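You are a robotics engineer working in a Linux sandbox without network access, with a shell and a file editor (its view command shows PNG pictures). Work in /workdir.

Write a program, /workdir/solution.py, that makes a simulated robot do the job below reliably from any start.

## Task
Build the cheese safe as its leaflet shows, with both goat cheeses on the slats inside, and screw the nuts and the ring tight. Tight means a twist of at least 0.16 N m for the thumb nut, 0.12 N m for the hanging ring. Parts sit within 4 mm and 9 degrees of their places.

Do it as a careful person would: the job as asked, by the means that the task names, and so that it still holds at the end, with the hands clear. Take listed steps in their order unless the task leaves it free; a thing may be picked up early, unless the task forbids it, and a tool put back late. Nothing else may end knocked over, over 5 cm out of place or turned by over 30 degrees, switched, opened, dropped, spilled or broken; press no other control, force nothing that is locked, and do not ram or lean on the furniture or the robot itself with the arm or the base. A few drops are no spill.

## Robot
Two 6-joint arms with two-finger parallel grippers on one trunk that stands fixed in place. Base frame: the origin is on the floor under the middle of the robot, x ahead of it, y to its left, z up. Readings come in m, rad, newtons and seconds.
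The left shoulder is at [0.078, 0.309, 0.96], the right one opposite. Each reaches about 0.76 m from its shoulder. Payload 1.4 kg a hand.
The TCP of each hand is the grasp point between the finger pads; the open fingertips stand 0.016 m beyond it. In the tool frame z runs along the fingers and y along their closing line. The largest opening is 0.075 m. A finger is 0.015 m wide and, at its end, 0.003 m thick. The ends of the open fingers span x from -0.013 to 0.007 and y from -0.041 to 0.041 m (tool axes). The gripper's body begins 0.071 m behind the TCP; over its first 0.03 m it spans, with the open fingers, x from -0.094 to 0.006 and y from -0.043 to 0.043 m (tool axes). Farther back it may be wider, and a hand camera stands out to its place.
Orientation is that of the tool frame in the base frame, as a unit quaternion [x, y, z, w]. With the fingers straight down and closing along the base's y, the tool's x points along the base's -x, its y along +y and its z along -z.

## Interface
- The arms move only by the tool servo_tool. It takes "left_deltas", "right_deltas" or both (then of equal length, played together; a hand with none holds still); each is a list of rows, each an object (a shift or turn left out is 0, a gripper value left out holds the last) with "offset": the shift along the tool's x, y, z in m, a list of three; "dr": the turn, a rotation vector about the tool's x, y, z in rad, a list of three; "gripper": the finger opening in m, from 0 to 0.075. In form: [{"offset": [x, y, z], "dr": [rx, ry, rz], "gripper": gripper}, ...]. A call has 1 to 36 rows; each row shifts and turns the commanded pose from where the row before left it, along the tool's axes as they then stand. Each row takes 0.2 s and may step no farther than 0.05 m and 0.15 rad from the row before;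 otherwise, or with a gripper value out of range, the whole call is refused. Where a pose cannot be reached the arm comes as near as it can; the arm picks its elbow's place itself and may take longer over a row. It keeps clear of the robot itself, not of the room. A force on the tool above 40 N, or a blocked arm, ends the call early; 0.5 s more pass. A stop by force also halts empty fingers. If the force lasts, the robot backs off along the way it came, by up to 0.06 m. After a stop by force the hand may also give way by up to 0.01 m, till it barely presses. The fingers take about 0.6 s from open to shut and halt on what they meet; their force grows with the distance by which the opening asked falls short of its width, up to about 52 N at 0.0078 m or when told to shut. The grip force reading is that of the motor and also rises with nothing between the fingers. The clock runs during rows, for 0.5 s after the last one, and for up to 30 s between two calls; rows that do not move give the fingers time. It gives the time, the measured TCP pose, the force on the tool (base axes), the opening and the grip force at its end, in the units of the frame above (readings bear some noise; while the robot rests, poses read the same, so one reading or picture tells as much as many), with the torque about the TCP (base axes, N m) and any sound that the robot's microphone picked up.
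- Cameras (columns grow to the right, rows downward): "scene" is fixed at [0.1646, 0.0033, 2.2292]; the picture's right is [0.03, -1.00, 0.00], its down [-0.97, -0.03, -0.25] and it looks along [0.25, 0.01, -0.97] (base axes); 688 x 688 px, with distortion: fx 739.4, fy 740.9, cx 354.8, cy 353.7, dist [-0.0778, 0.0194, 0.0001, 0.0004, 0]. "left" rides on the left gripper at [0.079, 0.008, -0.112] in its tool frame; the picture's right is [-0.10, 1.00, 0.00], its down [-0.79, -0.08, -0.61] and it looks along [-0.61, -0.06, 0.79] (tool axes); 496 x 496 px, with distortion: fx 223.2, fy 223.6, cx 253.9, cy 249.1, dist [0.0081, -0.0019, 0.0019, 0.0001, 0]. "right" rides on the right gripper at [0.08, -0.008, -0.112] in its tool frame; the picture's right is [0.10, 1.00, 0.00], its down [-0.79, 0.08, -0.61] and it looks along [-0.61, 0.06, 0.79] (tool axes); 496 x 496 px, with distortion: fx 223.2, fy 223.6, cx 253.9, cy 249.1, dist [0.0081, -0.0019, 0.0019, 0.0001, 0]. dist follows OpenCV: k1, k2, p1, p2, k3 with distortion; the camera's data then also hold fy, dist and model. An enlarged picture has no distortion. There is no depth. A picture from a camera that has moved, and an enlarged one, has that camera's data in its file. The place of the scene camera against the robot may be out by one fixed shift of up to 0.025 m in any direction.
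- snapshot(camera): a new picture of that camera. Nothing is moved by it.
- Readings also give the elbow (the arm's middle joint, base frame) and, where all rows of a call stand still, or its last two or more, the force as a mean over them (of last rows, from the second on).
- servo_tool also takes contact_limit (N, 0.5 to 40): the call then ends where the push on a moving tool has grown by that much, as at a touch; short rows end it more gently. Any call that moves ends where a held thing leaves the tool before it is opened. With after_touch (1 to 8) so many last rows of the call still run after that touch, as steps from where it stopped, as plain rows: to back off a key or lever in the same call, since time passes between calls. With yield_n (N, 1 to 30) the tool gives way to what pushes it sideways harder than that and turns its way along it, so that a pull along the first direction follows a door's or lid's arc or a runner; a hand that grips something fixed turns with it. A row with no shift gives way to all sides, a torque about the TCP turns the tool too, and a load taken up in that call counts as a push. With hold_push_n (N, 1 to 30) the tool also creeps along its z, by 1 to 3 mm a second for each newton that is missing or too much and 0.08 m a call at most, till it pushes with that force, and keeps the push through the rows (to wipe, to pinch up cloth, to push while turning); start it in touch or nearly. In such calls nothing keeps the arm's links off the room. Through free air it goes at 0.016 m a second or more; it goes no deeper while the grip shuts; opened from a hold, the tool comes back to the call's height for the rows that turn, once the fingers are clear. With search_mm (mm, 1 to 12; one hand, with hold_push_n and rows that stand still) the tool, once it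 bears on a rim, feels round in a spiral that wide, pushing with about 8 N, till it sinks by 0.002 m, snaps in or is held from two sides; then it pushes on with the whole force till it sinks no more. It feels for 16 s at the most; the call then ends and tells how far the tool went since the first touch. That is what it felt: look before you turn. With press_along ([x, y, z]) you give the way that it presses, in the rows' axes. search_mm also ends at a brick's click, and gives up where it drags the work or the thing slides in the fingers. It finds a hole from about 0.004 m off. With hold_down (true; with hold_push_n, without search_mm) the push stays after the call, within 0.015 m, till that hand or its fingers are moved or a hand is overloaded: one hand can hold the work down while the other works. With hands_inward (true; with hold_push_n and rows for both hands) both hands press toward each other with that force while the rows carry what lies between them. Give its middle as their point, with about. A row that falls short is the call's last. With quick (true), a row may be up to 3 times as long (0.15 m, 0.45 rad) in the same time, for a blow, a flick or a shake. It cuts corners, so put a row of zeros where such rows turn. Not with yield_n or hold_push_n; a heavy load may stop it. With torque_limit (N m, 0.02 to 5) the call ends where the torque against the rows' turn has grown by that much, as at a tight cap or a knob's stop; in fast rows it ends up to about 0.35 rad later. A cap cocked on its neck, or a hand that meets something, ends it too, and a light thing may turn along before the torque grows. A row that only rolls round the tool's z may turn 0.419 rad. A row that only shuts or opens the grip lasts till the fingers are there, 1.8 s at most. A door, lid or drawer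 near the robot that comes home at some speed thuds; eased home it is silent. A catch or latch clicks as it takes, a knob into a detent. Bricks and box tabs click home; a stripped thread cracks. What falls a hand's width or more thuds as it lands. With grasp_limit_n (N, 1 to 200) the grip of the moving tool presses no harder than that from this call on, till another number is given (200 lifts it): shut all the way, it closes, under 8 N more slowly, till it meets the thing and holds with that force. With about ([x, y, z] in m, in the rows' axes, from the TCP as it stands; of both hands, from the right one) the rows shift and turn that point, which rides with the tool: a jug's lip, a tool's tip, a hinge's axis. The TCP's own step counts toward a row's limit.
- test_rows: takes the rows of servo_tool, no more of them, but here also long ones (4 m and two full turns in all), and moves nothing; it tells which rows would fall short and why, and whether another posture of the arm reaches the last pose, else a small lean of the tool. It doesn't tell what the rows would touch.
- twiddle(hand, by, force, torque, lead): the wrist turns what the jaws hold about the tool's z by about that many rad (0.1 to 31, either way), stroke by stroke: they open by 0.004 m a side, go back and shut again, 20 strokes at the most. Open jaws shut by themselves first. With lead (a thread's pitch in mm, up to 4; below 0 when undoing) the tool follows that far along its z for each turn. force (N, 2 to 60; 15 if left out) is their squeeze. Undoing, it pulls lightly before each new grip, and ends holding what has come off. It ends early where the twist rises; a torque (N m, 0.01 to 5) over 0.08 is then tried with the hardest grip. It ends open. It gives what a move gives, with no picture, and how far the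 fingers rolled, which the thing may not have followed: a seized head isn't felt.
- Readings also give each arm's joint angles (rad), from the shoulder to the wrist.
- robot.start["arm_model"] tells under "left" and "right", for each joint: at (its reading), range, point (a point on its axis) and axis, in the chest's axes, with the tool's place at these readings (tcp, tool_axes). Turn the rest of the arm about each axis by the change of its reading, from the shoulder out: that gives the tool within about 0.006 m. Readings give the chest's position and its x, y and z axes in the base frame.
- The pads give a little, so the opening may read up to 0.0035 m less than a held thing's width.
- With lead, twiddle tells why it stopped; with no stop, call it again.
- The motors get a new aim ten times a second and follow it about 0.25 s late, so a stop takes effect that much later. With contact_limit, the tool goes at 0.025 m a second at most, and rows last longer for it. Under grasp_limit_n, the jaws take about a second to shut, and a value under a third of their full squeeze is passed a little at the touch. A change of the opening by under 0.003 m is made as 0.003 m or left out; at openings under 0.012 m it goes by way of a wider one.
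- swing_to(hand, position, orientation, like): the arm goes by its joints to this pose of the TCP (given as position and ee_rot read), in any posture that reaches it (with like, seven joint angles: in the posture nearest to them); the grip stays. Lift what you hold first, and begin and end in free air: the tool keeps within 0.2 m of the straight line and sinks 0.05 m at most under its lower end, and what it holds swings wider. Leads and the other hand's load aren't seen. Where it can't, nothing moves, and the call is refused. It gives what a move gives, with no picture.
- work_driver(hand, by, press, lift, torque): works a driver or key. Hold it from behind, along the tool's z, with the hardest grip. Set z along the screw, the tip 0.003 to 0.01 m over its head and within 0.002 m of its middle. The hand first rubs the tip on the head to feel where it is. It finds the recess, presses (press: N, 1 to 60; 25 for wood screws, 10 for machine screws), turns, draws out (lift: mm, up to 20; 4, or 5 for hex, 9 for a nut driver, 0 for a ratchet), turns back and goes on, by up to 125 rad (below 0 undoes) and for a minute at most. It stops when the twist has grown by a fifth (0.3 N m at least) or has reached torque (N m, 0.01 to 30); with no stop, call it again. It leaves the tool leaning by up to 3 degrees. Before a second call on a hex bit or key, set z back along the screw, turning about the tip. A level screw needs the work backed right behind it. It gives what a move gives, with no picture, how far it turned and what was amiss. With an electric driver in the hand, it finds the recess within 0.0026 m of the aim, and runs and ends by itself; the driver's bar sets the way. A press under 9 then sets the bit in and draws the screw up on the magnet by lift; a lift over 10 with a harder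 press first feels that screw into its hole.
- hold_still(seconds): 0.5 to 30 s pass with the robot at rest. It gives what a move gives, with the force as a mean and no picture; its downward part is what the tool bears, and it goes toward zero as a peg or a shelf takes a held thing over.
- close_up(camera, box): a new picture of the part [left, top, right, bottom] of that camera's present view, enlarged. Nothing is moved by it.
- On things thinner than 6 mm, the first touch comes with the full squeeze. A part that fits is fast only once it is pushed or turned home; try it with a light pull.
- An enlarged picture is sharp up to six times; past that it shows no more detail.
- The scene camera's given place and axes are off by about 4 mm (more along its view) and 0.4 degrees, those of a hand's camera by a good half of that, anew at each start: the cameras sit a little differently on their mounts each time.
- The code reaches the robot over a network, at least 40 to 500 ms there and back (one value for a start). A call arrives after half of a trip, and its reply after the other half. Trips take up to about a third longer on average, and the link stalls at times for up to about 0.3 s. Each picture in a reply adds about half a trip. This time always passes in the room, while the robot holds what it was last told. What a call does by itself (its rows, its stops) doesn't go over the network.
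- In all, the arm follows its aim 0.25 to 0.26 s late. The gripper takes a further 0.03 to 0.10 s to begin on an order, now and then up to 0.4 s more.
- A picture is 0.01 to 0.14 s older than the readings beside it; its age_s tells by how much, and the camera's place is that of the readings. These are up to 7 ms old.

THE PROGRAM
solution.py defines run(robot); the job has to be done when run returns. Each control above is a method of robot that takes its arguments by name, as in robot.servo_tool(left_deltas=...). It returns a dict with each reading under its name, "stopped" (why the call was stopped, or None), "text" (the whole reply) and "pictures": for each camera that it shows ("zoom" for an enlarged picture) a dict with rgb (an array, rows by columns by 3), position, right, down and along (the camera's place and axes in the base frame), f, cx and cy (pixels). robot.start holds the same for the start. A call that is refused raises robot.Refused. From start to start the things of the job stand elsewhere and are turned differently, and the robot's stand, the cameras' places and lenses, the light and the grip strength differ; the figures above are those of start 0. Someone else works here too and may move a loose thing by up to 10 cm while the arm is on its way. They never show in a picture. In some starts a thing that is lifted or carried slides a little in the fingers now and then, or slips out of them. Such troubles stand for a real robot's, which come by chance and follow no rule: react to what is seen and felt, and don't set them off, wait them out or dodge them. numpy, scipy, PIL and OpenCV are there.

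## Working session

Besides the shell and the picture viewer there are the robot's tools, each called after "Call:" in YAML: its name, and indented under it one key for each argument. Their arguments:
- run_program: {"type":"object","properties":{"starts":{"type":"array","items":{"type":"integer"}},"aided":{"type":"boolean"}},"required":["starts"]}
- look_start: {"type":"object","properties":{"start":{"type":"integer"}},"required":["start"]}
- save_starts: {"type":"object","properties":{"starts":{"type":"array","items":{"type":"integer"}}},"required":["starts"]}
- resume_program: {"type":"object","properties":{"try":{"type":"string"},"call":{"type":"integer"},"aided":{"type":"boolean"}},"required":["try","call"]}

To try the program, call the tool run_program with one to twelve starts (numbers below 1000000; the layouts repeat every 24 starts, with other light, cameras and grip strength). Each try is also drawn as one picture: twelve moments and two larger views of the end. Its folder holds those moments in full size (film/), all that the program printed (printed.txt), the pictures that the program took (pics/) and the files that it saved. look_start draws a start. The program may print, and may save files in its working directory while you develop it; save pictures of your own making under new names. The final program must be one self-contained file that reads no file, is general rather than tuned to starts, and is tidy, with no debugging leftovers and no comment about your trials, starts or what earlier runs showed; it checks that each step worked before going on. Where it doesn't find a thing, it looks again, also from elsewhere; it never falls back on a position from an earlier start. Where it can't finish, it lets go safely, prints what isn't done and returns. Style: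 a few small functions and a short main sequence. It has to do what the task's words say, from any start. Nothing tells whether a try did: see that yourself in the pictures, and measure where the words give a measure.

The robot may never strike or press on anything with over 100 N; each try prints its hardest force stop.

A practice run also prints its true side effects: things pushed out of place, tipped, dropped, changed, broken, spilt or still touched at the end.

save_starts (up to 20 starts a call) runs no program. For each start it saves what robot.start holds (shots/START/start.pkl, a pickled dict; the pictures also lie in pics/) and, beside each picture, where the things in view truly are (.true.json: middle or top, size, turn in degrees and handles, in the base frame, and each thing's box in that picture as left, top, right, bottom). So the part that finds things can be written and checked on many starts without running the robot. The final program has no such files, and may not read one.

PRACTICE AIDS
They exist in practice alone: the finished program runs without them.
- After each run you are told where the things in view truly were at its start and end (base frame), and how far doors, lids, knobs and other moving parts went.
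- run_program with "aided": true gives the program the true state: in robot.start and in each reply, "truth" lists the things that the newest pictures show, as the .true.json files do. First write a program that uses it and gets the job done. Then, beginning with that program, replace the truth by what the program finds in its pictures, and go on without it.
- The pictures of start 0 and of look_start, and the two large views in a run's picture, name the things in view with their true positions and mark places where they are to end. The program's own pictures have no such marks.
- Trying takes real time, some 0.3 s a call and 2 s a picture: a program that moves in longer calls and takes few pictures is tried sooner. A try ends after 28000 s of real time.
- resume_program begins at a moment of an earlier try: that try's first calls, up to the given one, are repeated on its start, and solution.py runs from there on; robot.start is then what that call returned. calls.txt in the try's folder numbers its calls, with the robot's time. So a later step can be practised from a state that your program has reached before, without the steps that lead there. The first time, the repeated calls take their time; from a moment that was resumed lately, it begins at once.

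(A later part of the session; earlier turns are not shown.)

Call:
run_program:
  starts: [145,146,147,148,149,150,152,154,157,158,159,160]
  aided: true

```text
start 145: the program ran to its end; ended at 2674 s after 1075 calls; force stops 0; side effects: none; picture: runs/035_start145/film.png
truly, at the start (base frame, m): grooved post middle [0.619, -0.576, 0.79], turned -76.0 degrees; gauze panel middle [0.47, -0.395, 0.793], turned 0.0 degrees; oak slat middle [0.254, 0.173, 0.746], turned -97.0 degrees; grooved post middle [0.308, -0.425, 0.79], turned 13.0 degrees; gauze panel middle [0.47, -0.445, 0.793], turned 0.0 degrees; oak slat middle [0.352, 0.253, 0.746], turned 19.0 degrees; grooved post middle [0.199, -0.325, 0.79], turned -126.0 degrees; gauze panel middle [0.47, -0.495, 0.793], turned 0.0 degrees; oak slat middle [0.224, -0.034, 0.746], turned 174.0 degrees; grooved post middle [0.298, -0.529, 0.79], turned 117.0 degrees; gauze panel middle [0.47, -0.545, 0.793], turned 0.0 degrees; oak slat middle [0.243, -0.193, 0.746], turned 32.0 degrees; small goat cheese middle [0.329, 0.043, 0.757], turned 123.0 degrees; small goat cheese middle [0.312, -0.058, 0.757], turned -89.0 degrees; cheese safe roof middle [0.519, 0.107, 0.758], turned -91.0 degrees; thumb nut middle [0.241, -0.51, 0.747], turned 179.0 degrees
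truly, at the end (base frame, m): grooved post middle [0.345, -0.117, 0.81], turned -91.0 degrees; gauze panel middle [0.415, -0.277, 0.809], turned -3.0 degrees; oak slat middle [0.419, -0.182, 0.772], turned 87.0 degrees; grooved post middle [0.493, -0.28, 0.81], turned 89.0 degrees; gauze panel middle [0.422, -0.122, 0.809], turned -3.0 degrees; oak slat middle [0.423, -0.149, 0.772], turned 87.0 degrees; grooved post middle [0.338, -0.272, 0.81], turned -3.0 degrees; gauze panel middle [0.341, -0.194, 0.809], turned 87.0 degrees; oak slat middle [0.417, -0.248, 0.772], turned 87.0 degrees; gauze panel middle [0.497, -0.203, 0.809], turned 87.0 degrees; oak slat middle [0.419, -0.215, 0.772], turned 87.0 degrees; small goat cheese middle [0.42, -0.163, 0.795], turned 72.0 degrees; small goat cheese middle [0.417, -0.229, 0.795], turned -77.0 degrees; cheese safe roof middle [0.418, -0.199, 0.878], turned -92.0 degrees; thumb nut middle [0.493, -0.28, 0.879], turned -97.0 degrees; thumb nut middle [0.344, -0.117, 0.879], turned -90.0 degrees
145 ['post', 1, 'take', (0, 0, 0.02)]
191 t452 r737 trouble Failed('the post has slipped out')
227 t509 r834 trouble Failed('the hand does not get to the post')
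1074 t2668 r3362 end DONE

start 146: the program ran to its end; ended at 2775 s after 1322 calls; force stops 0; side effects: none; picture: runs/035_start146/film.png
truly, at the start (base frame, m): grooved post middle [0.45, -0.285, 0.79], turned 41.0 degrees; gauze panel middle [0.67, -0.195, 0.793], turned 0.0 degrees; oak slat middle [0.447, 0.432, 0.746], turned -121.0 degrees; grooved post middle [0.474, -0.059, 0.79], turned 144.0 degrees; gauze panel middle [0.67, -0.245, 0.793], turned 0.0 degrees; oak slat middle [0.456, 0.32, 0.746], turned 3.0 degrees; grooved post middle [0.4, -0.257, 0.79], turned -8.0 degrees; gauze panel middle [0.67, -0.295, 0.793], turned 0.0 degrees; oak slat middle [0.603, 0.169, 0.746], turned 86.0 degrees; grooved post middle [0.434, -0.352, 0.79], turned -10.0 degrees; gauze panel middle [0.67, -0.345, 0.793], turned 0.0 degrees; oak slat middle [0.424, 0.288, 0.746], turned -1.0 degrees; small goat cheese middle [0.47, 0.175, 0.757], turned -6.0 degrees; small goat cheese middle [0.459, 0.097, 0.757], turned 80.0 degrees; cheese safe roof middle [0.662, 0.32, 0.758], turned -179.0 degrees; thumb nut middle [0.515, -0.161, 0.747], turned 16.0 degrees
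truly, at the end (base frame, m): grooved post middle [0.551, 0.074, 0.81], turned -178.0 degrees; gauze panel middle [0.394, 0.0, 0.809], turned 89.0 degrees; oak slat middle [0.472, 0.015, 0.772], turned -91.0 degrees; grooved post middle [0.548, -0.081, 0.81], turned 88.0 degrees; gauze panel middle [0.55, -0.004, 0.809], turned 89.0 degrees; oak slat middle [0.472, -0.019, 0.772], turned 89.0 degrees; grooved post middle [0.395, 0.077, 0.81], turned -92.0 degrees; gauze panel middle [0.47, -0.079, 0.809], turned -1.0 degrees; oak slat middle [0.47, -0.052, 0.772], turned 89.0 degrees; grooved post middle [0.392, -0.078, 0.81], turned -3.0 degrees; gauze panel middle [0.472, 0.076, 0.809], turned -2.0 degrees; oak slat middle [0.474, 0.048, 0.772], turned 89.0 degrees; small goat cheese middle [0.473, 0.032, 0.795], turned -43.0 degrees; small goat cheese middle [0.473, -0.035, 0.795], turned 132.0 degrees; cheese safe roof middle [0.472, -0.001, 0.878], turned 179.0 degrees; thumb nut middle [0.395, 0.078, 0.879], turned 71.0 degrees
146 ['post', 2, 'take', (0, 0.02, 0.05)]
308 t585 r1044 trouble Failed('the post has slipped out')
345 t638 r1134 trouble Failed('the hand does not get to the post')
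1321 t2768 r3666 end DONE

start 147: the program ran to its end; ended at 3164 s after 1171 calls; force stops 0; side effects: none; picture: runs/035_start147/film.png
truly, at the start (base frame, m): grooved post middle [0.415, -0.413, 0.79], turned 18.0 degrees; gauze panel middle [0.62, -0.295, 0.793], turned 0.0 degrees; oak slat middle [0.55, 0.415, 0.746], turned -46.0 degrees; grooved post middle [0.539, -0.491, 0.79], turned -1.0 degrees; gauze panel middle [0.62, -0.345, 0.793], turned 0.0 degrees; oak slat middle [0.413, 0.24, 0.746], turned -82.0 degrees; grooved post middle [0.532, -0.238, 0.79], turned 173.0 degrees; gauze panel middle [0.62, -0.395, 0.793], turned 0.0 degrees; oak slat middle [0.519, 0.322, 0.746], turned 96.0 degrees; grooved post middle [0.718, -0.227, 0.79], turned -4.0 degrees; gauze panel middle [0.62, -0.445, 0.793], turned 0.0 degrees; oak slat middle [0.559, 0.033, 0.746], turned 98.0 degrees; small goat cheese middle [0.416, 0.149, 0.757], turned -120.0 degrees; small goat cheese middle [0.397, -0.019, 0.757], turned -4.0 degrees; cheese safe roof middle [0.634, 0.177, 0.758], turned -90.0 degrees; thumb nut middle [0.384, 0.314, 0.747], turned -145.0 degrees
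truly, at the end (base frame, m): grooved post middle [0.493, -0.181, 0.81], turned 87.0 degrees; gauze panel middle [0.416, -0.178, 0.809], turned -2.0 degrees; oak slat middle [0.422, -0.051, 0.772], turned -91.0 degrees; grooved post middle [0.337, -0.176, 0.81], turned 0.0 degrees; gauze panel middle [0.495, -0.104, 0.809], turned 89.0 degrees; oak slat middle [0.42, -0.084, 0.772], turned -91.0 degrees; gauze panel middle [0.42, -0.024, 0.809], turned -2.0 degrees; oak slat middle [0.418, -0.118, 0.772], turned 88.0 degrees; grooved post middle [0.342, -0.021, 0.81], turned -92.0 degrees; gauze panel middle [0.34, -0.099, 0.809], turned 88.0 degrees; oak slat middle [0.416, -0.15, 0.772], turned 89.0 degrees; small goat cheese middle [0.419, -0.135, 0.795], turned -133.0 degrees; small goat cheese middle [0.42, -0.066, 0.795], turned 140.0 degrees; cheese safe roof middle [0.418, -0.101, 0.878], turned -91.0 degrees; thumb nut middle [0.341, -0.02, 0.879], turned 157.0 degrees; thumb nut middle [0.493, -0.181, 0.879], turned 50.0 degrees
147 ['post', 4, 'take', (-0.01, 0.01, 0.03)]
340 t780 r1119 trouble Failed('the post has slipped out')
376 t855 r1200 trouble Failed('the hand does not get to the post')
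608 t1388 r2050 trouble Failed('the nut has slipped out')
1170 t3157 r3743 end DONE

start 148: the program ran to its end; ended at 2822 s after 1247 calls; force stops 0; side effects: none; picture: runs/035_start148/film.png
truly, at the start (base frame, m): grooved post middle [0.35, -0.21, 0.79], turned 177.0 degrees; gauze panel middle [0.62, -0.245, 0.793], turned 0.0 degrees; oak slat middle [0.448, 0.459, 0.746], turned 152.0 degrees; grooved post middle [0.501, -0.271, 0.79], turned 92.0 degrees; gauze panel middle [0.62, -0.295, 0.793], turned 0.0 degrees; oak slat middle [0.574, 0.42, 0.746], turned 156.0 degrees; grooved post middle [0.624, -0.528, 0.79], turned -23.0 degrees; gauze panel middle [0.62, -0.345, 0.793], turned 0.0 degrees; oak slat middle [0.345, 0.281, 0.746], turned -175.0 degrees; grooved post middle [0.435, -0.215, 0.79], turned 12.0 degrees; gauze panel middle [0.62, -0.395, 0.793], turned 0.0 degrees; oak slat middle [0.484, 0.288, 0.746], turned 166.0 degrees; small goat cheese middle [0.395, 0.102, 0.757], turned -108.0 degrees; small goat cheese middle [0.4, 0.008, 0.757], turned 104.0 degrees; cheese safe roof middle [0.638, 0.175, 0.758], turned -89.0 degrees; thumb nut middle [0.404, 0.19, 0.747], turned 17.0 degrees
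truly, at the end (base frame, m): gauze panel middle [0.417, -0.128, 0.809], turned -1.0 degrees; oak slat middle [0.418, -0.033, 0.772], turned 89.0 degrees; oak slat middle [0.418, -0.099, 0.772], turned 89.0 degrees; oak slat middle [0.419, -0.066, 0.772], turned -91.0 degrees; oak slat middle [0.419, 0.0, 0.772], turned 89.0 degrees; small goat cheese middle [0.418, -0.017, 0.795], turned -153.0 degrees; small goat cheese middle [0.417, -0.08, 0.795], turned 95.0 degrees; cheese safe roof middle [0.418, -0.049, 0.878], turned -90.0 degrees; thumb nut middle [0.497, 0.028, 0.879], turned 74.0 degrees; thumb nut middle [0.341, 0.028, 0.879], turned -75.0 degrees; thumb nut middle [0.497, -0.128, 0.879], turned 95.0 degrees; thumb nut middle [0.341, -0.128, 0.879], turned 171.0 degrees; hanging ring middle [0.418, -0.05, 0.914], turned -90.0 degrees
148 ['post', 3, 'take', (0, 0, 0.0)]
374 t736 r1267 trouble Failed('the post has slipped out')
412 t794 r1352 trouble Failed('the hand does not get to the post')
1246 t2815 r3644 end DONE

start 149: the program ran to its end; ended at 2086 s after 1060 calls; force stops 0; side effects: none; picture: runs/035_start149/film.png
truly, at the start (base frame, m): grooved post middle [0.44, -0.133, 0.79], turned -106.0 degrees; gauze panel middle [0.67, -0.295, 0.793], turned 0.0 degrees; oak slat middle [0.565, 0.348, 0.746], turned -111.0 degrees; grooved post middle [0.53, -0.439, 0.79], turned 58.0 degrees; gauze panel middle [0.67, -0.345, 0.793], turned 0.0 degrees; oak slat middle [0.391, 0.225, 0.746], turned 8.0 degrees; grooved post middle [0.427, -0.29, 0.79], turned 17.0 degrees; gauze panel middle [0.67, -0.395, 0.793], turned 0.0 degrees; oak slat middle [0.49, 0.182, 0.746], turned 123.0 degrees; grooved post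 middle [0.452, -0.375, 0.79], turned 32.0 degrees; gauze panel middle [0.67, -0.445, 0.793], turned 0.0 degrees; oak slat middle [0.486, 0.068, 0.746], turned -132.0 degrees; small goat cheese middle [0.454, 0.344, 0.757], turned 75.0 degrees; small goat cheese middle [0.468, -0.025, 0.757], turned 174.0 degrees; cheese safe roof middle [0.694, 0.149, 0.758], turned -163.0 degrees; thumb nut middle [0.387, 0.094, 0.747], turned 69.0 degrees
truly, at the end (base frame, m): grooved post middle [0.548, -0.025, 0.81], turned 178.0 degrees; gauze panel middle [0.546, -0.102, 0.809], turned 88.0 degrees; oak slat middle [0.47, -0.118, 0.772], turned -92.0 degrees; grooved post middle [0.391, -0.02, 0.81], turned -91.0 degrees; gauze panel middle [0.67, -0.34, 0.793], turned 0.0 degrees; oak slat middle [0.47, -0.05, 0.772], turned 89.0 degrees; grooved post middle [0.388, -0.176, 0.81], turned -2.0 degrees; gauze panel middle [0.466, -0.179, 0.809], turned -1.0 degrees; oak slat middle [0.471, -0.083, 0.772], turned 89.0 degrees; grooved post middle [0.544, -0.18, 0.81], turned 89.0 degrees; gauze panel middle [0.47, -0.022, 0.809], turned -2.0 degrees; oak slat middle [0.468, -0.151, 0.772], turned -91.0 degrees; small goat cheese middle [0.47, -0.066, 0.795], turned 37.0 degrees; small goat cheese middle [0.467, -0.133, 0.795], turned 144.0 degrees; cheese safe roof middle [0.694, 0.149, 0.758], turned -163.0 degrees; thumb nut middle [0.387, 0.094, 0.747], turned 69.0 degrees
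149 ['panel', 1, 'take', (0, 0, 0)]
177 t425 r892 trouble Failed('the slat is not where it should be')
462 t1043 r2141 trouble Failed('the panel has slipped out')
563 t1230 r2424 trouble Failed('the hand does not get to the panel')
742 t1537 r2783 trouble Failed('a panel is not found')
839 t1703 r2965 trouble Failed('a panel is not found')
922 t1843 r3114 trouble Failed('a panel is not found')
982 t1964 r3254 trouble Failed('a panel is not found')
1060 t2086 r3381 end CRASH RuntimeError('dev abort')

start 150: the program ran to its end; ended at 1284 s after 681 calls; force stops 0; side effects: none; picture: runs/035_start150/film.png
truly, at the start (base frame, m): grooved post middle [0.4, -0.315, 0.79], turned 98.0 degrees; gauze panel middle [0.67, -0.295, 0.793], turned 0.0 degrees; oak slat middle [0.462, 0.31, 0.746], turned -91.0 degrees; grooved post middle [0.421, -0.437, 0.79], turned 169.0 degrees; gauze panel middle [0.67, -0.345, 0.793], turned 0.0 degrees; oak slat middle [0.455, 0.392, 0.746], turned 109.0 degrees; grooved post middle [0.562, -0.263, 0.79], turned 120.0 degrees; gauze panel middle [0.67, -0.395, 0.793], turned 0.0 degrees; oak slat middle [0.448, 0.221, 0.746], turned -91.0 degrees; grooved post middle [0.713, -0.532, 0.79], turned 167.0 degrees; gauze panel middle [0.67, -0.445, 0.793], turned 0.0 degrees; oak slat middle [0.469, 0.176, 0.746], turned -100.0 degrees; small goat cheese middle [0.433, 0.028, 0.757], turned -164.0 degrees; small goat cheese middle [0.45, -0.109, 0.757], turned 73.0 degrees; cheese safe roof middle [0.677, 0.219, 0.758], turned 117.0 degrees; thumb nut middle [0.484, -0.266, 0.747], turned 48.0 degrees
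truly, at the end (base frame, m): grooved post middle [0.544, -0.181, 0.81], turned 89.0 degrees; gauze panel middle [0.466, -0.179, 0.809], turned -1.0 degrees; oak slat middle [0.466, -0.052, 0.772], turned -90.0 degrees; grooved post middle [0.544, -0.025, 0.81], turned -178.0 degrees; gauze panel middle [0.669, -0.278, 0.765], turned 7.0 degrees; oak slat middle [0.466, -0.084, 0.772], turned 90.0 degrees; grooved post middle [0.389, -0.024, 0.81], turned -90.0 degrees; gauze panel middle [0.545, -0.104, 0.809], turned 90.0 degrees; oak slat middle [0.466, -0.153, 0.772], turned -90.0 degrees; grooved post middle [0.388, -0.179, 0.81], turned 1.0 degrees; gauze panel middle [0.467, -0.025, 0.809], turned -1.0 degrees; oak slat middle [0.467, -0.12, 0.772], turned -90.0 degrees; small goat cheese middle [0.466, -0.135, 0.795], turned 148.0 degrees; small goat cheese middle [0.466, -0.068, 0.795], turned 76.0 degrees; cheese safe roof middle [0.677, 0.219, 0.758], turned 117.0 degrees; thumb nut middle [0.484, -0.266, 0.747], turned 48.0 degrees
150 ['panel', 3, 'take', (0, 0.01, 0.04)]
451 t922 r1816 trouble Failed('the panel has slipped out')
610 t1194 r2292 trouble Failed('a panel is not found')
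637 t1251 r2379 trouble Failed('no way to get at a panel')
648 t1251 r2407 trouble Failed('no way to get at a panel')
659 t1251 r2434 trouble Failed('no way to get at a panel')
670 t1251 r2462 trouble Failed('no way to get at a panel')
681 t1251 r2496 trouble Failed('no way to get at a panel')
681 t1251 r2496 end CRASH RuntimeError('dev abort')

start 152: the program ran to its end; ended at 1194 s after 612 calls; force stops 0; side effects: none; picture: runs/035_start152/film.png
truly, at the start (base frame, m): grooved post middle [0.624, -0.188, 0.79], turned 175.0 degrees; gauze panel middle [0.62, -0.245, 0.793], turned 0.0 degrees; oak slat middle [0.357, 0.279, 0.746], turned 11.0 degrees; grooved post middle [0.5, -0.492, 0.79], turned 69.0 degrees; gauze panel middle [0.62, -0.295, 0.793], turned 0.0 degrees; oak slat middle [0.439, 0.467, 0.746], turned 97.0 degrees; grooved post middle [0.398, -0.162, 0.79], turned -144.0 degrees; gauze panel middle [0.62, -0.345, 0.793], turned 0.0 degrees; oak slat middle [0.502, 0.333, 0.746], turned -84.0 degrees; grooved post middle [0.387, -0.232, 0.79], turned 153.0 degrees; gauze panel middle [0.62, -0.395, 0.793], turned 0.0 degrees; oak slat middle [0.461, 0.392, 0.746], turned -111.0 degrees; small goat cheese middle [0.432, 0.229, 0.757], turned -156.0 degrees; small goat cheese middle [0.405, 0.028, 0.757], turned -111.0 degrees; cheese safe roof middle [0.592, 0.2, 0.758], turned -85.0 degrees; thumb nut middle [0.351, 0.184, 0.747], turned 164.0 degrees
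truly, at the end (base frame, m): grooved post middle [0.336, 0.029, 0.81], turned -86.0 degrees; gauze panel middle [0.414, 0.031, 0.809], turned 1.0 degrees; oak slat middle [0.415, -0.032, 0.772], turned 91.0 degrees; grooved post middle [0.337, -0.128, 0.81], turned 1.0 degrees; gauze panel middle [0.415, -0.126, 0.809], turned 1.0 degrees; oak slat middle [0.413, -0.099, 0.772], turned 91.0 degrees; grooved post middle [0.492, 0.031, 0.81], turned 179.0 degrees; gauze panel middle [0.493, -0.048, 0.809], turned 91.0 degrees; oak slat middle [0.414, 0.002, 0.772], turned -89.0 degrees; grooved post middle [0.494, -0.125, 0.81], turned 88.0 degrees; gauze panel middle [0.48, -0.463, 0.743], turned -1.0 degrees; oak slat middle [0.415, -0.066, 0.772], turned -89.0 degrees; small goat cheese middle [0.414, -0.017, 0.795], turned 161.0 degrees; small goat cheese middle [0.417, -0.082, 0.795], turned -47.0 degrees; cheese safe roof middle [0.592, 0.2, 0.758], turned -85.0 degrees; thumb nut middle [0.351, 0.184, 0.747], turned 164.0 degrees
152 ['panel', 4, 'take', (-0.13, 0, 0.02)]
548 t1116 r1901 trouble Failed('the panel has slipped out')
568 t1148 r1951 trouble Failed('no way to get at a panel')
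579 t1148 r1984 trouble Failed('no way to get at a panel')
590 t1148 r2024 trouble Failed('no way to get at a panel')
601 t1148 r2061 trouble Failed('no way to get at a panel')
612 t1148 r2097 trouble Failed('no way to get at a panel')
612 t1148 r2097 end CRASH RuntimeError('dev abort')

start 154: the program ran to its end; ended at 3114 s after 1289 calls; force stops 0; side effects: none; picture: runs/035_start154/film.png
truly, at the start (base frame, m): grooved post middle [0.429, -0.253, 0.79], turned 71.0 degrees; gauze panel middle [0.62, -0.295, 0.793], turned 0.0 degrees; oak slat middle [0.425, 0.367, 0.746], turned 117.0 degrees; grooved post middle [0.388, -0.154, 0.79], turned 91.0 degrees; gauze panel middle [0.62, -0.345, 0.793], turned 0.0 degrees; oak slat middle [0.634, 0.326, 0.746], turned -122.0 degrees; grooved post middle [0.57, -0.261, 0.79], turned 22.0 degrees; gauze panel middle [0.62, -0.395, 0.793], turned 0.0 degrees; oak slat middle [0.423, 0.297, 0.746], turned -84.0 degrees; grooved post middle [0.456, -0.454, 0.79], turned 137.0 degrees; gauze panel middle [0.62, -0.445, 0.793], turned 0.0 degrees; oak slat middle [0.421, 0.219, 0.746], turned -80.0 degrees; small goat cheese middle [0.415, 0.118, 0.757], turned -66.0 degrees; small goat cheese middle [0.428, 0.017, 0.757], turned -92.0 degrees; cheese safe roof middle [0.605, 0.131, 0.758], turned -95.0 degrees; thumb nut middle [0.434, -0.093, 0.747], turned -77.0 degrees
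truly, at the end (base frame, m): grooved post middle [0.338, -0.177, 0.81], turned 0.0 degrees; gauze panel middle [0.417, -0.176, 0.809], turned 0.0 degrees; oak slat middle [0.419, -0.082, 0.772], turned 90.0 degrees; grooved post middle [0.495, -0.021, 0.81], turned 178.0 degrees; gauze panel middle [0.494, -0.099, 0.809], turned 90.0 degrees; grooved post middle [0.339, -0.02, 0.81], turned -88.0 degrees; gauze panel middle [0.417, -0.02, 0.809], turned 0.0 degrees; oak slat middle [0.417, -0.149, 0.772], turned -90.0 degrees; grooved post middle [0.494, -0.177, 0.81], turned 89.0 degrees; gauze panel middle [0.34, -0.098, 0.809], turned 90.0 degrees; oak slat middle [0.417, -0.115, 0.772], turned -90.0 degrees; small goat cheese middle [0.418, -0.132, 0.795], turned 174.0 degrees; small goat cheese middle [0.416, -0.065, 0.795], turned 128.0 degrees; cheese safe roof middle [0.417, -0.098, 0.878], turned -91.0 degrees; thumb nut middle [0.338, -0.177, 0.879], turned -149.0 degrees; thumb nut middle [0.494, -0.177, 0.879], turned 137.0 degrees
154 ['slat', 1, 'take', (0, 0, 0.04)]
89 t200 r289 trouble Failed('the nut is not where it should be')
167 t353 r514 trouble Failed('the slat has slipped out')
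208 t412 r644 trouble Failed('the hand does not get to the slat')
244 t459 r751 trouble Failed('the hand does not get to the slat')
1140 t2689 r3642 trouble Failed('the nut does not come tight')
1288 t3108 r3976 end DONE

start 157: the program ran to its end; ended at 2622 s after 1180 calls; force stops 0; side effects: none; picture: runs/035_start157/film.png
truly, at the start (base frame, m): grooved post middle [0.43, -0.359, 0.79], turned -86.0 degrees; gauze panel middle [0.62, -0.245, 0.793], turned 0.0 degrees; oak slat middle [0.39, 0.494, 0.746], turned 42.0 degrees; grooved post middle [0.497, -0.326, 0.79], turned -170.0 degrees; gauze panel middle [0.62, -0.295, 0.793], turned 0.0 degrees; oak slat middle [0.435, 0.355, 0.746], turned -63.0 degrees; grooved post middle [0.724, -0.187, 0.79], turned 176.0 degrees; gauze panel middle [0.62, -0.345, 0.793], turned 0.0 degrees; oak slat middle [0.525, 0.378, 0.746], turned -171.0 degrees; grooved post middle [0.59, -0.493, 0.79], turned 52.0 degrees; gauze panel middle [0.62, -0.395, 0.793], turned 0.0 degrees; oak slat middle [0.357, 0.245, 0.746], turned -2.0 degrees; small goat cheese middle [0.417, 0.179, 0.757], turned 167.0 degrees; small goat cheese middle [0.373, -0.052, 0.757], turned 85.0 degrees; cheese safe roof middle [0.597, 0.177, 0.758], turned 0.0 degrees; thumb nut middle [0.418, 0.037, 0.747], turned 156.0 degrees
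truly, at the end (base frame, m): gauze panel middle [0.412, -0.126, 0.809], turned 1.0 degrees; oak slat middle [0.411, 0.001, 0.772], turned 91.0 degrees; oak slat middle [0.412, -0.032, 0.772], turned -89.0 degrees; grooved post middle [0.332, 0.029, 0.81], turned -92.0 degrees; oak slat middle [0.413, -0.098, 0.772], turned 90.0 degrees; oak slat middle [0.412, -0.065, 0.772], turned 91.0 degrees; small goat cheese middle [0.41, -0.015, 0.795], turned 132.0 degrees; small goat cheese middle [0.41, -0.082, 0.795], turned 62.0 degrees; cheese safe roof middle [0.411, -0.047, 0.878], turned 1.0 degrees; thumb nut middle [0.489, 0.031, 0.879], turned 52.0 degrees; thumb nut middle [0.335, -0.127, 0.879], turned 69.0 degrees; thumb nut middle [0.491, -0.125, 0.879], turned 89.0 degrees; thumb nut middle [0.333, 0.029, 0.879], turned -1.0 degrees; hanging ring middle [0.411, -0.048, 0.914], turned -90.0 degrees
157 ['roof', 1, 'take', (0, 0, 0.02)]
517 t964 r1634 trouble Failed('the roof has slipped out')
544 t1004 r1687 trouble Failed('the hand does not get to the roof')
1179 t2615 r3424 end DONE

start 158: the program ran to its end; ended at 2279 s after 927 calls; force stops 2, the hardest at 40 N; side effects: none; picture: runs/035_start158/film.png
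truly, at the start (base frame, m): grooved post middle [0.393, -0.149, 0.79], turned -95.0 degrees; gauze panel middle [0.62, -0.295, 0.793], turned 0.0 degrees; oak slat middle [0.515, 0.377, 0.746], turned -179.0 degrees; grooved post middle [0.376, -0.32, 0.79], turned -158.0 degrees; gauze panel middle [0.62, -0.345, 0.793], turned 0.0 degrees; oak slat middle [0.438, 0.433, 0.746], turned -145.0 degrees; grooved post middle [0.437, -0.199, 0.79], turned -168.0 degrees; gauze panel middle [0.62, -0.395, 0.793], turned 0.0 degrees; oak slat middle [0.424, 0.273, 0.746], turned -74.0 degrees; grooved post middle [0.459, -0.42, 0.79], turned -166.0 degrees; gauze panel middle [0.62, -0.445, 0.793], turned 0.0 degrees; oak slat middle [0.405, 0.192, 0.746], turned -84.0 degrees; small goat cheese middle [0.459, 0.122, 0.757], turned 52.0 degrees; small goat cheese middle [0.394, 0.007, 0.757], turned -74.0 degrees; cheese safe roof middle [0.614, 0.173, 0.758], turned -89.0 degrees; thumb nut middle [0.408, -0.267, 0.747], turned 80.0 degrees
truly, at the end (base frame, m): grooved post middle [0.339, -0.177, 0.81], turned 0.0 degrees; gauze panel middle [0.493, -0.096, 0.809], turned 91.0 degrees; oak slat middle [0.418, -0.148, 0.772], turned 91.0 degrees; grooved post middle [0.337, -0.021, 0.81], turned -88.0 degrees; gauze panel middle [0.417, -0.175, 0.809], turned 1.0 degrees; oak slat middle [0.416, -0.048, 0.772], turned -89.0 degrees; grooved post middle [0.495, -0.174, 0.81], turned 90.0 degrees; gauze panel middle [0.413, -0.019, 0.809], turned 1.0 degrees; oak slat middle [0.418, -0.115, 0.772], turned -89.0 degrees; grooved post middle [0.493, -0.019, 0.81], turned -179.0 degrees; gauze panel middle [0.339, -0.097, 0.809], turned 91.0 degrees; oak slat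 middle [0.415, -0.081, 0.772], turned -89.0 degrees; small goat cheese middle [0.416, -0.063, 0.795], turned -159.0 degrees; small goat cheese middle [0.417, -0.13, 0.795], turned 142.0 degrees; cheese safe roof middle [0.416, -0.098, 0.878], turned -89.0 degrees; thumb nut middle [0.495, -0.174, 0.879], turned 171.0 degrees
158 ['nut', 2, 'offer', (0.008, 0.008, 0)]
655 t1483 r2316 trouble Failed('the nut has slipped out')
676 t1557 r2418 trouble Failed('the hand does not get to the nut')
913 t2224 r3108 trouble Failed('no way to get at a nut')
918 t2245 r3130 trouble Failed('no way to get at a nut')
921 t2245 r3150 trouble Failed('no way to get at a nut')
924 t2245 r3175 trouble Failed('no way to get at a nut')
927 t2245 r3197 trouble Failed('no way to get at a nut')
927 t2245 r3197 end CRASH RuntimeError('dev abort')

start 159: the program ran to its end; ended at 2929 s after 1208 calls; force stops 0; side effects: none; picture: runs/035_start159/film.png
truly, at the start (base frame, m): grooved post middle [0.527, -0.306, 0.79], turned -165.0 degrees; gauze panel middle [0.62, -0.345, 0.793], turned 0.0 degrees; oak slat middle [0.57, 0.299, 0.746], turned 116.0 degrees; grooved post middle [0.61, -0.298, 0.791], turned 7.0 degrees; gauze panel middle [0.62, -0.395, 0.793], turned 0.0 degrees; oak slat middle [0.425, 0.274, 0.746], turned 141.0 degrees; grooved post middle [0.453, -0.329, 0.79], turned -105.0 degrees; gauze panel middle [0.62, -0.445, 0.793], turned 0.0 degrees; oak slat middle [0.339, 0.28, 0.746], turned -4.0 degrees; grooved post middle [0.52, -0.404, 0.79], turned -8.0 degrees; gauze panel middle [0.62, -0.495, 0.793], turned 0.0 degrees; oak slat middle [0.495, 0.089, 0.746], turned -15.0 degrees; small goat cheese middle [0.391, 0.066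, 0.757], turned -31.0 degrees; small goat cheese middle [0.359, -0.022, 0.757], turned -83.0 degrees; cheese safe roof middle [0.669, 0.098, 0.758], turned 94.0 degrees; thumb nut middle [0.352, -0.225, 0.747], turned 1.0 degrees
truly, at the end (base frame, m): grooved post middle [0.494, -0.227, 0.81], turned 89.0 degrees; gauze panel middle [0.418, -0.071, 0.809], turned 0.0 degrees; grooved post middle [0.34, -0.071, 0.81], turned -91.0 degrees; gauze panel middle [0.494, -0.149, 0.809], turned 90.0 degrees; oak slat middle [0.419, -0.132, 0.772], turned 89.0 degrees; grooved post middle [0.495, -0.071, 0.81], turned -180.0 degrees; gauze panel middle [0.416, -0.227, 0.809], turned 0.0 degrees; oak slat middle [0.416, -0.199, 0.772], turned -90.0 degrees; grooved post middle [0.339, -0.226, 0.81], turned 0.0 degrees; gauze panel middle [0.339, -0.149, 0.809], turned 89.0 degrees; oak slat middle [0.416, -0.165, 0.772], turned -90.0 degrees; small goat cheese middle [0.418, -0.115, 0.795], turned 87.0 degrees; small goat cheese middle [0.416, -0.179, 0.795], turned -28.0 degrees; cheese safe roof middle [0.417, -0.148, 0.878], turned 90.0 degrees; thumb nut middle [0.34, -0.07, 0.879], turned 46.0 degrees; thumb nut middle [0.496, -0.072, 0.879], turned -50.0 degrees
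159 ['cheese', 2, 'offer', (0.01, -0.01, 0.01)]
260 t624 r1096 trouble Failed('the cheese has slipped out')
303 t701 r1245 trouble Failed('the hand does not get to the cheese')
1207 t2922 r3856 end DONE

start 160: the program ran to its end; ended at 3133 s after 1136 calls; force stops 0; side effects: none; picture: runs/035_start160/film.png
truly, at the start (base frame, m): grooved post middle [0.506, -0.224, 0.79], turned -120.0 degrees; gauze panel middle [0.62, -0.245, 0.793], turned 0.0 degrees; oak slat middle [0.551, 0.399, 0.746], turned 19.0 degrees; grooved post middle [0.448, -0.197, 0.79], turned -155.0 degrees; gauze panel middle [0.62, -0.295, 0.793], turned 0.0 degrees; oak slat middle [0.421, 0.47, 0.746], turned -167.0 degrees; grooved post middle [0.664, -0.186, 0.79], turned -143.0 degrees; gauze panel middle [0.62, -0.345, 0.793], turned 0.0 degrees; oak slat middle [0.431, 0.342, 0.746], turned -59.0 degrees; grooved post middle [0.425, -0.142, 0.79], turned 74.0 degrees; gauze panel middle [0.62, -0.395, 0.793], turned 0.0 degrees; oak slat middle [0.407, 0.255, 0.746], turned 66.0 degrees; small goat cheese middle [0.459, 0.164, 0.757], turned -136.0 degrees; small goat cheese middle [0.36, 0.158, 0.757], turned -166.0 degrees; cheese safe roof middle [0.616, 0.213, 0.758], turned -91.0 degrees; thumb nut middle [0.429, 0.076, 0.747], turned -14.0 degrees
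truly, at the end (base frame, m): grooved post middle [0.338, 0.028, 0.81], turned -91.0 degrees; gauze panel middle [0.414, -0.126, 0.809], turned 0.0 degrees; oak slat middle [0.415, -0.1, 0.772], turned 89.0 degrees; grooved post middle [0.494, 0.026, 0.81], turned -176.0 degrees; gauze panel middle [0.494, -0.051, 0.809], turned 89.0 degrees; oak slat middle [0.416, -0.067, 0.772], turned 89.0 degrees; grooved post middle [0.338, -0.127, 0.81], turned 0.0 degrees; gauze panel middle [0.415, 0.027, 0.809], turned -1.0 degrees; oak slat middle [0.415, -0.034, 0.772], turned -91.0 degrees; grooved post middle [0.493, -0.128, 0.81], turned 86.0 degrees; gauze panel middle [0.337, -0.05, 0.809], turned 90.0 degrees; oak slat middle [0.417, 0.0, 0.772], turned 90.0 degrees; small goat cheese middle [0.417, -0.082, 0.795], turned 179.0 degrees; small goat cheese middle [0.416, -0.017, 0.795], turned 144.0 degrees; cheese safe roof middle [0.415, -0.049, 0.878], turned -91.0 degrees; thumb nut middle [0.339, 0.029, 0.879], turned 81.0 degrees
160 ['ring', 1, 'offer', (0.02, 0.01, 0)]
531 t1220 r2228 trouble Failed('the nut is not where it should be')
860 t2253 r3344 trouble Failed('the hand does not get to the nut')
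969 t2609 r3671 trouble Failed('the ring has slipped out')
993 t2706 r3761 trouble Failed('the hand does not get to the ring')
1019 t2768 r3804 trouble Failed('the ring has slipped out')
1135 t3127 r4113 end DONE
```

```bash
cd /workdir; awk '$1>=650 && $1<=918' runs/035_start158/log.txt | grep -v "look\|line up\|stroke\|sent [lr][0-9]* F[^s]*$" | cut -c1-190 | head -60; echo; awk '$1>=845 && $1<=862' runs/035_start160/log.txt | cut -c1-150 | head -40
```

```text
652 t1473 r2311 way round 1.77 1.32
652 t1473 r2311 inject ['nut', 2, 'offer', (0.008, 0.008, 0)]
655 t1483 r2316 sent r3 F[-19 -11  -9] g0.0 stopped in row 3 (right hand): the force on the tool passed its limit at 40 N (the readings are from after the stop); the commanded pose is now th
655 t1483 r2316 trouble Failed('the nut has slipped out')
656 t1485 r2316 sent r1 F[-8 -4 -3] g12.0 stopped in row 1 (right hand): the force on the tool passed its limit at 40 N (the readings are from after the stop); the commanded pose is now the 
661 t1500 r2327 shifted nut
665 t1500 r2336 confirm nut 1.67
665 t1500 r2336 find nut 0.55
668 t1514 r2358 relocated nut 1.57 1.4 1.49 1.41 0.971 0.729 1.27 0.759 1.22 0.87 1 0.943 1.07 0.806 1.01 0.756 1.12 0.793 1.01 0.862 1.65 1.58
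669 t1530 r2386 leg nut left True 3.9 pitch 38 37
671 t1546 r2396 way round 1.39 1.12
673 t1550 r2404 shifted nut
673 t1550 r2404 way round 1.19 0.95
675 t1554 r2411 way round 1.2 0.923
676 t1557 r2418 trouble Failed('the hand does not get to the nut')
684 t1567 r2445 leg nut left True 4.4 pitch 49 48
686 t1587 r2455 way round 1.45 1.15
688 t1590 r2458 way round 1.26 1.01
690 t1593 r2461 way round 1.26 0.938
697 t1609 r2477 way round 1.89 1.58
700 t1612 r2484 way round 1.48 1.1
703 t1619 r2495 way round 1.65 1.13
703 t1619 r2495 lowered nut 0.005 [ 0.9 -0.8  1.5 -1.4 -1.2 -0.4] [-1.3 -1.1  4.4]
704 t1625 r2502 started 109
707 t1629 r2513 way round 1.72 1.41
707 t1629 r2513 seated nut [   0.1    0.     6.3   -0.6    0.  -108.9]
707 t1629 r2513 step build ['nut']
803 t1903 r2778 sent l35 F[-1  1 -2] g22.3 stopped in row 13 (left hand): the torque grew by the amount asked; the commanded pose is now the measured one
807 t1909 r2784 sent l35 F[-5  7  0] g22.3 stopped in row 3 (left hand): the torque grew by the amount asked; the commanded pose is now the measured one
813 t1920 r2795 step build ['nut']
813 t1920 r2812 leg nut left True 5 pitch 49 48
815 t1936 r2818 way round 1.48 1.2
817 t1939 r2820 way round 1.37 1.04
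823 t1953 r2834 way round 1.72 1.08
826 t1959 r2843 way round 1.87 1.21
829 t1963 r2852 way round 1.9 1.22
832 t1968 r2859 way round 1.9 1.22
835 t1974 r2870 way round 1.86 1.43
835 t1974 r2870 lowered nut 0.005 [ 0.7  0.8  1.9 -0.2 -1.8  0.1] [-2.6 -0.3  5.4]
836 t1983 r2878 started 143
839 t1986 r2882 way round 1.76 1.41
839 t1986 r2882 seated nut [   0.2    0.4    6.    -1.1   -0.  -143.2]
839 t1986 r2882 step build ['nut']
841 t1998 r2894 shifted nut
867 t2084 r2972 shifted base
900 t2204 r3082 sent l56 F[ 3 -1  1] g22.5 stopped in row 9 (left hand): the torque grew by the amount asked; the commanded pose is now the measured one
907 t2214 r3089 sent l56 F[ 4 -2  2] g22.8 stopped in row 3 (left hand): the torque grew by the amount asked; the commanded pose is now the measured one
913 t2224 r3098 step build ['nut']
913 t2224 r3108 trouble Failed('no way to get at a nut')
918 t2245 r3130 trouble Failed('no way to get at a nut')

845 t2210 r3302 sent r5 F[-1  0  0] g37.4 
846 t2210 r3303 look r nut 1.56 base 1.69
846 t2210 r3303 line up [ 0.2  1.5  0.1 -0.  -0.1  0.4]
847 t2212 r3304 sent r3 F[1 1 0] g37.4 
848 t2212 r3304 look r nut 1.58 base 1.62
848 t2212 r3304 line up [ 0.9  0.4 -1.2  0.2 -0.1  0.4]
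849 t2215 r3306 sent r1 F[1 1 0] g22.7 
850 t2218 r3310 sent r13 F[-2 -2  0] g22.7 
850 t2218 r3310 stroke nut 40 29.1 twist 0.06 height 1.06 turns 6.26 
851 t2220 r3312 sent r1 F[-1 -1 -1] g34.9 
852 t2221 r3312 sent r4 F[ 0  0 -1] g34.9 
852 t2221 r3312 step build ['nut']
852 t2221 r3321 leg nut left True 3.5 pitch 41 41
853 t2236 r3325 sent r33 F[ 0 -1  1] g34.9 
854 t2243 r3327 sent l29 F[-2  0  1] g39.6 
855 t2243 r3328 look l nut 1.28
855 t2243 r3330 look l nut 1.20
855 t2243 r3331 look l nut 1.05
855 t2243 r3331 way round 1.28 1.05
855 t2243 r3331 line up [-2.1  0.2 -1.2  0.3  0.   0.1]
856 t2247 r3333 sent l4 F[ 0  6 10] g39.6 
857 t2247 r3335 look l nut 1.24
857 t2247 r3336 look l nut 1.01
857 t2247 r3336 way round 1.24 1.01
857 t2247 r3336 line up [11.8  0.9  1.8 -0.9  3.4  0. ]
858 t2250 r3339 sent l3 F[-2  8 12] g39.6 
859 t2250 r3340 look l nut 1.36
859 t2250 r3341 look l nut 0.96
859 t2250 r3341 way round 1.36 0.962
859 t2250 r3341 line up [12.2  0.9  0.8 -1.1  3.7 -0. ]
860 t2253 r3344 sent l4 F[-1  8 12] g39.6 
860 t2253 r3344 trouble Failed('the hand does not get to the nut')
861 t2254 r3345 sent l1 F[ 1  8 11] g51.1 
862 t2256 r3347 sent l5 F[ 0  0 -1] g51.5 
```

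View /workdir/runs/035_start158/film.png

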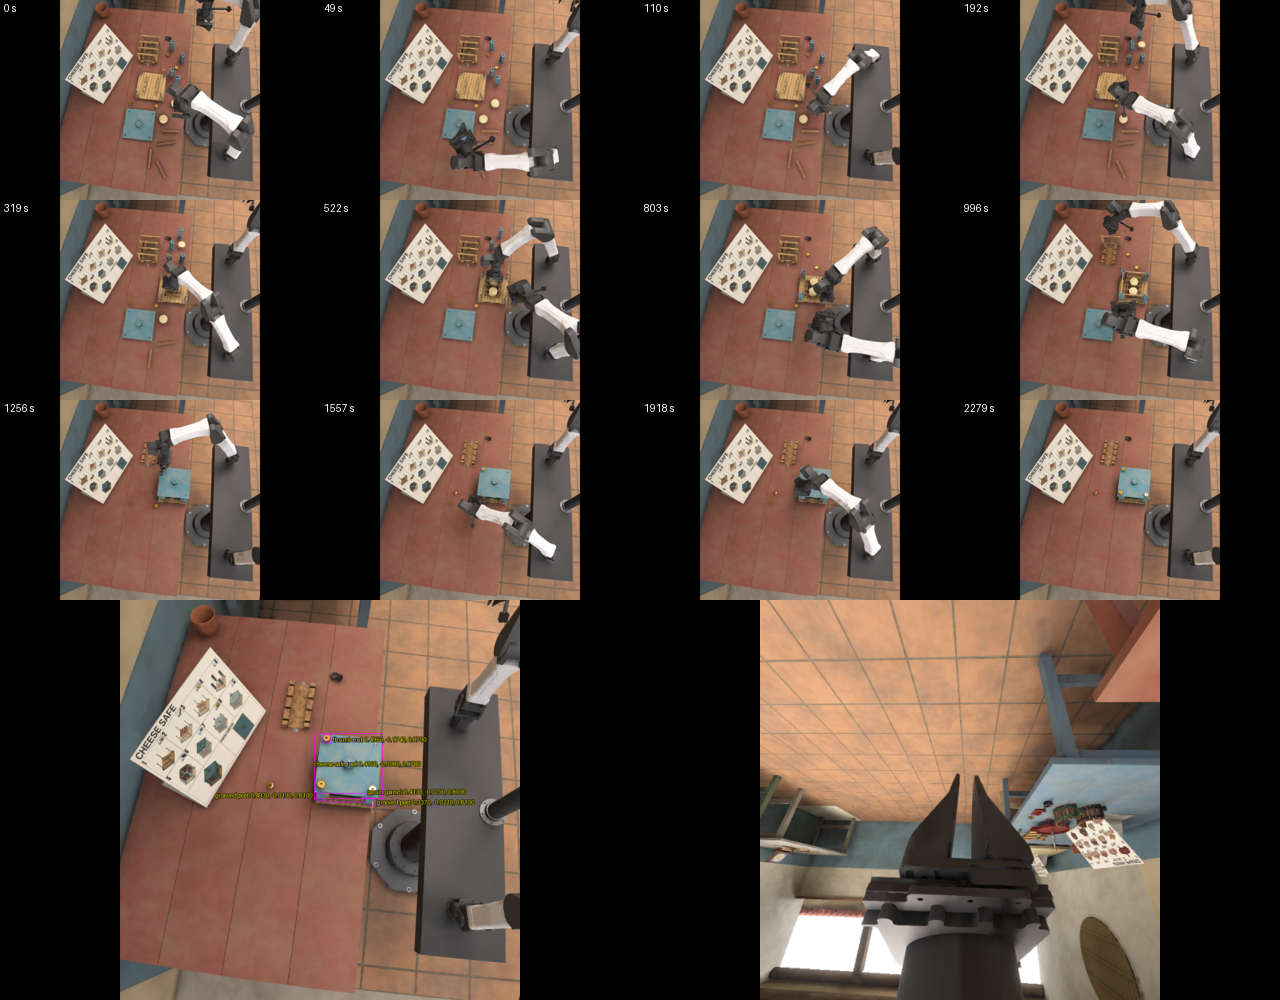

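```bash
cd /workdir && cat dbg.sh tmp/t19.py | head -40; awk '$1>=862 && $1<=890' runs/035_start160/log.txt | grep -v "look" | cut -c1-150 | head -20; ./dbg.sh 035_start160 3 855 857 859
```

```text
#!/bin/bash
# dbg.sh run cols n1 n2 ... -> tmp/a.png from overlay jpgs
cd /workdir; python3 - "$@" <<'P'
import sys,cv2,numpy as np,glob
run,cols=sys.argv[1],int(sys.argv[2]); T=[]
for n in sys.argv[3:]:
    r=run
    if ':' in n: r,n=n.split(':')
    im=cv2.imread(f'runs/{r}/dbg/{int(n.rstrip("w")):04d}{"w"*n.endswith("w")}.jpg')
    for k in range(im.shape[1]//496):
        t=im[:,k*496:k*496+496].copy(); cv2.putText(t,n,(5,22),0,.7,(0,255,255),2); T.append(t)
T+=[T[0]*0]*(-len(T)%cols)
cv2.imwrite('tmp/a.png',np.vstack([np.hstack(T[i:i+cols]) for i in range(0,len(T),cols)]))
P
exec(open('/workdir/rv.py').read())
def st(run,n,tag='trouble'):
    run=f'/workdir/runs/{run}'; cell=new_cell(run); load_state(cell,pickle.load(open(f'{run}/dbg/{tag}{n}.pkl','rb'))); return cell
def show(cell): print('edge %.3f'%cell.edge,' '.join('%s(%.2f,%.2f)'%(b.kind,*b.p[:2]) for b in cell.things if b.kind!='panel'),'missing',[b.kind for b in missing(cell)])
if __name__=='__main__':
  cell=st('022_start31',161); show(cell); goal=work_place(cell,cell.base.p[1])
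  for arm in cell.arms:
        rod = max(CORNERS, key=lambda corner: cell.base.T[:3, :3] @ corner @ (-1, arm.side, 0)) * 78.1 * MM + 0.112 * EZ
        tools = np.array([heading_pose(carry(cell.base.T, rod), -arm.side * heading * DEG, pitch * DEG) @ pose(-6 * MM * EZ) for heading in range(25, 80, 8) for pitch in range(0, 60, 6)])
        holds = inverse(cell.base.T) @ tools
        ways = arm.posture(np.array([shifted(tools, HOVER * EZ), tools, goal @ holds]))
        ok=leeway(ways).min(0)>.0225; print(arm.name,ok.sum())
        for b in cell.things+[cell.chest]:
            if b is cell.base: continue
            c=np.minimum(*[clearance(arm,p,[b],hand_shape(25)) for p in ways[1:]])
            if (c[ok]<.001).any(): print('  ',b.kind,b.p[:2].round(2).tolist(),(c[ok]<.001).sum())
  cell=st('022_start47',93); show(cell); print(cell.base.p*1e3,[(b.kind,(b.p[:2]*1e3).tolist()) for b in in_the_way(cell,work_place(cell,cell.base.p[1]))])
862 t2256 r3347 sent l5 F[ 0  0 -1] g51.5 
863 t2262 r3349 sent l29 F[-1  0 -1] g51.5 
866 t2262 r3367 leg nut left True 4.3 pitch 49 49
867 t2282 r3372 sent l35 F[-1  0  1] g39.6 
868 t2282 r3376 way round 1.35 1.09
868 t2282 r3376 line up [-1.1 -0.5 -2.2  0.3 -0.7 -0. ]
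869 t2286 r3377 sent l4 F[0 1 2] g39.6 
870 t2286 r3379 way round 1.37 1.01
870 t2286 r3379 line up [ 0.9 -0.9  0.1  0.6  0.  -0.3]
871 t2289 r3380 sent l2 F[-3  0  1] g22.3 
872 t2291 r3381 sent l5 F[ 0  0 -2] g22.3 
873 t2298 r3386 sent l32 F[ 1 -3 -1] g22.3 
874 t2304 r3391 sent r26 F[2 0 1] g34.9 
876 t2304 r3394 way round 1.92 1.56
876 t2304 r3394 line up [0.1 2.  4.9 1.5 0.  0.3]
877 t2308 r3396 sent l3 F[0 0 1] g22.3 
879 t2308 r3400 way round 1.86 1.58
879 t2308 r3400 line up [-0.3 -0.7 -0.8  0.6  0.   0. ]
880 t2313 r3402 sent l3 F[ 0 -2  0] g22.3 
882 t2313 r3405 way round 1.83 1.4
```

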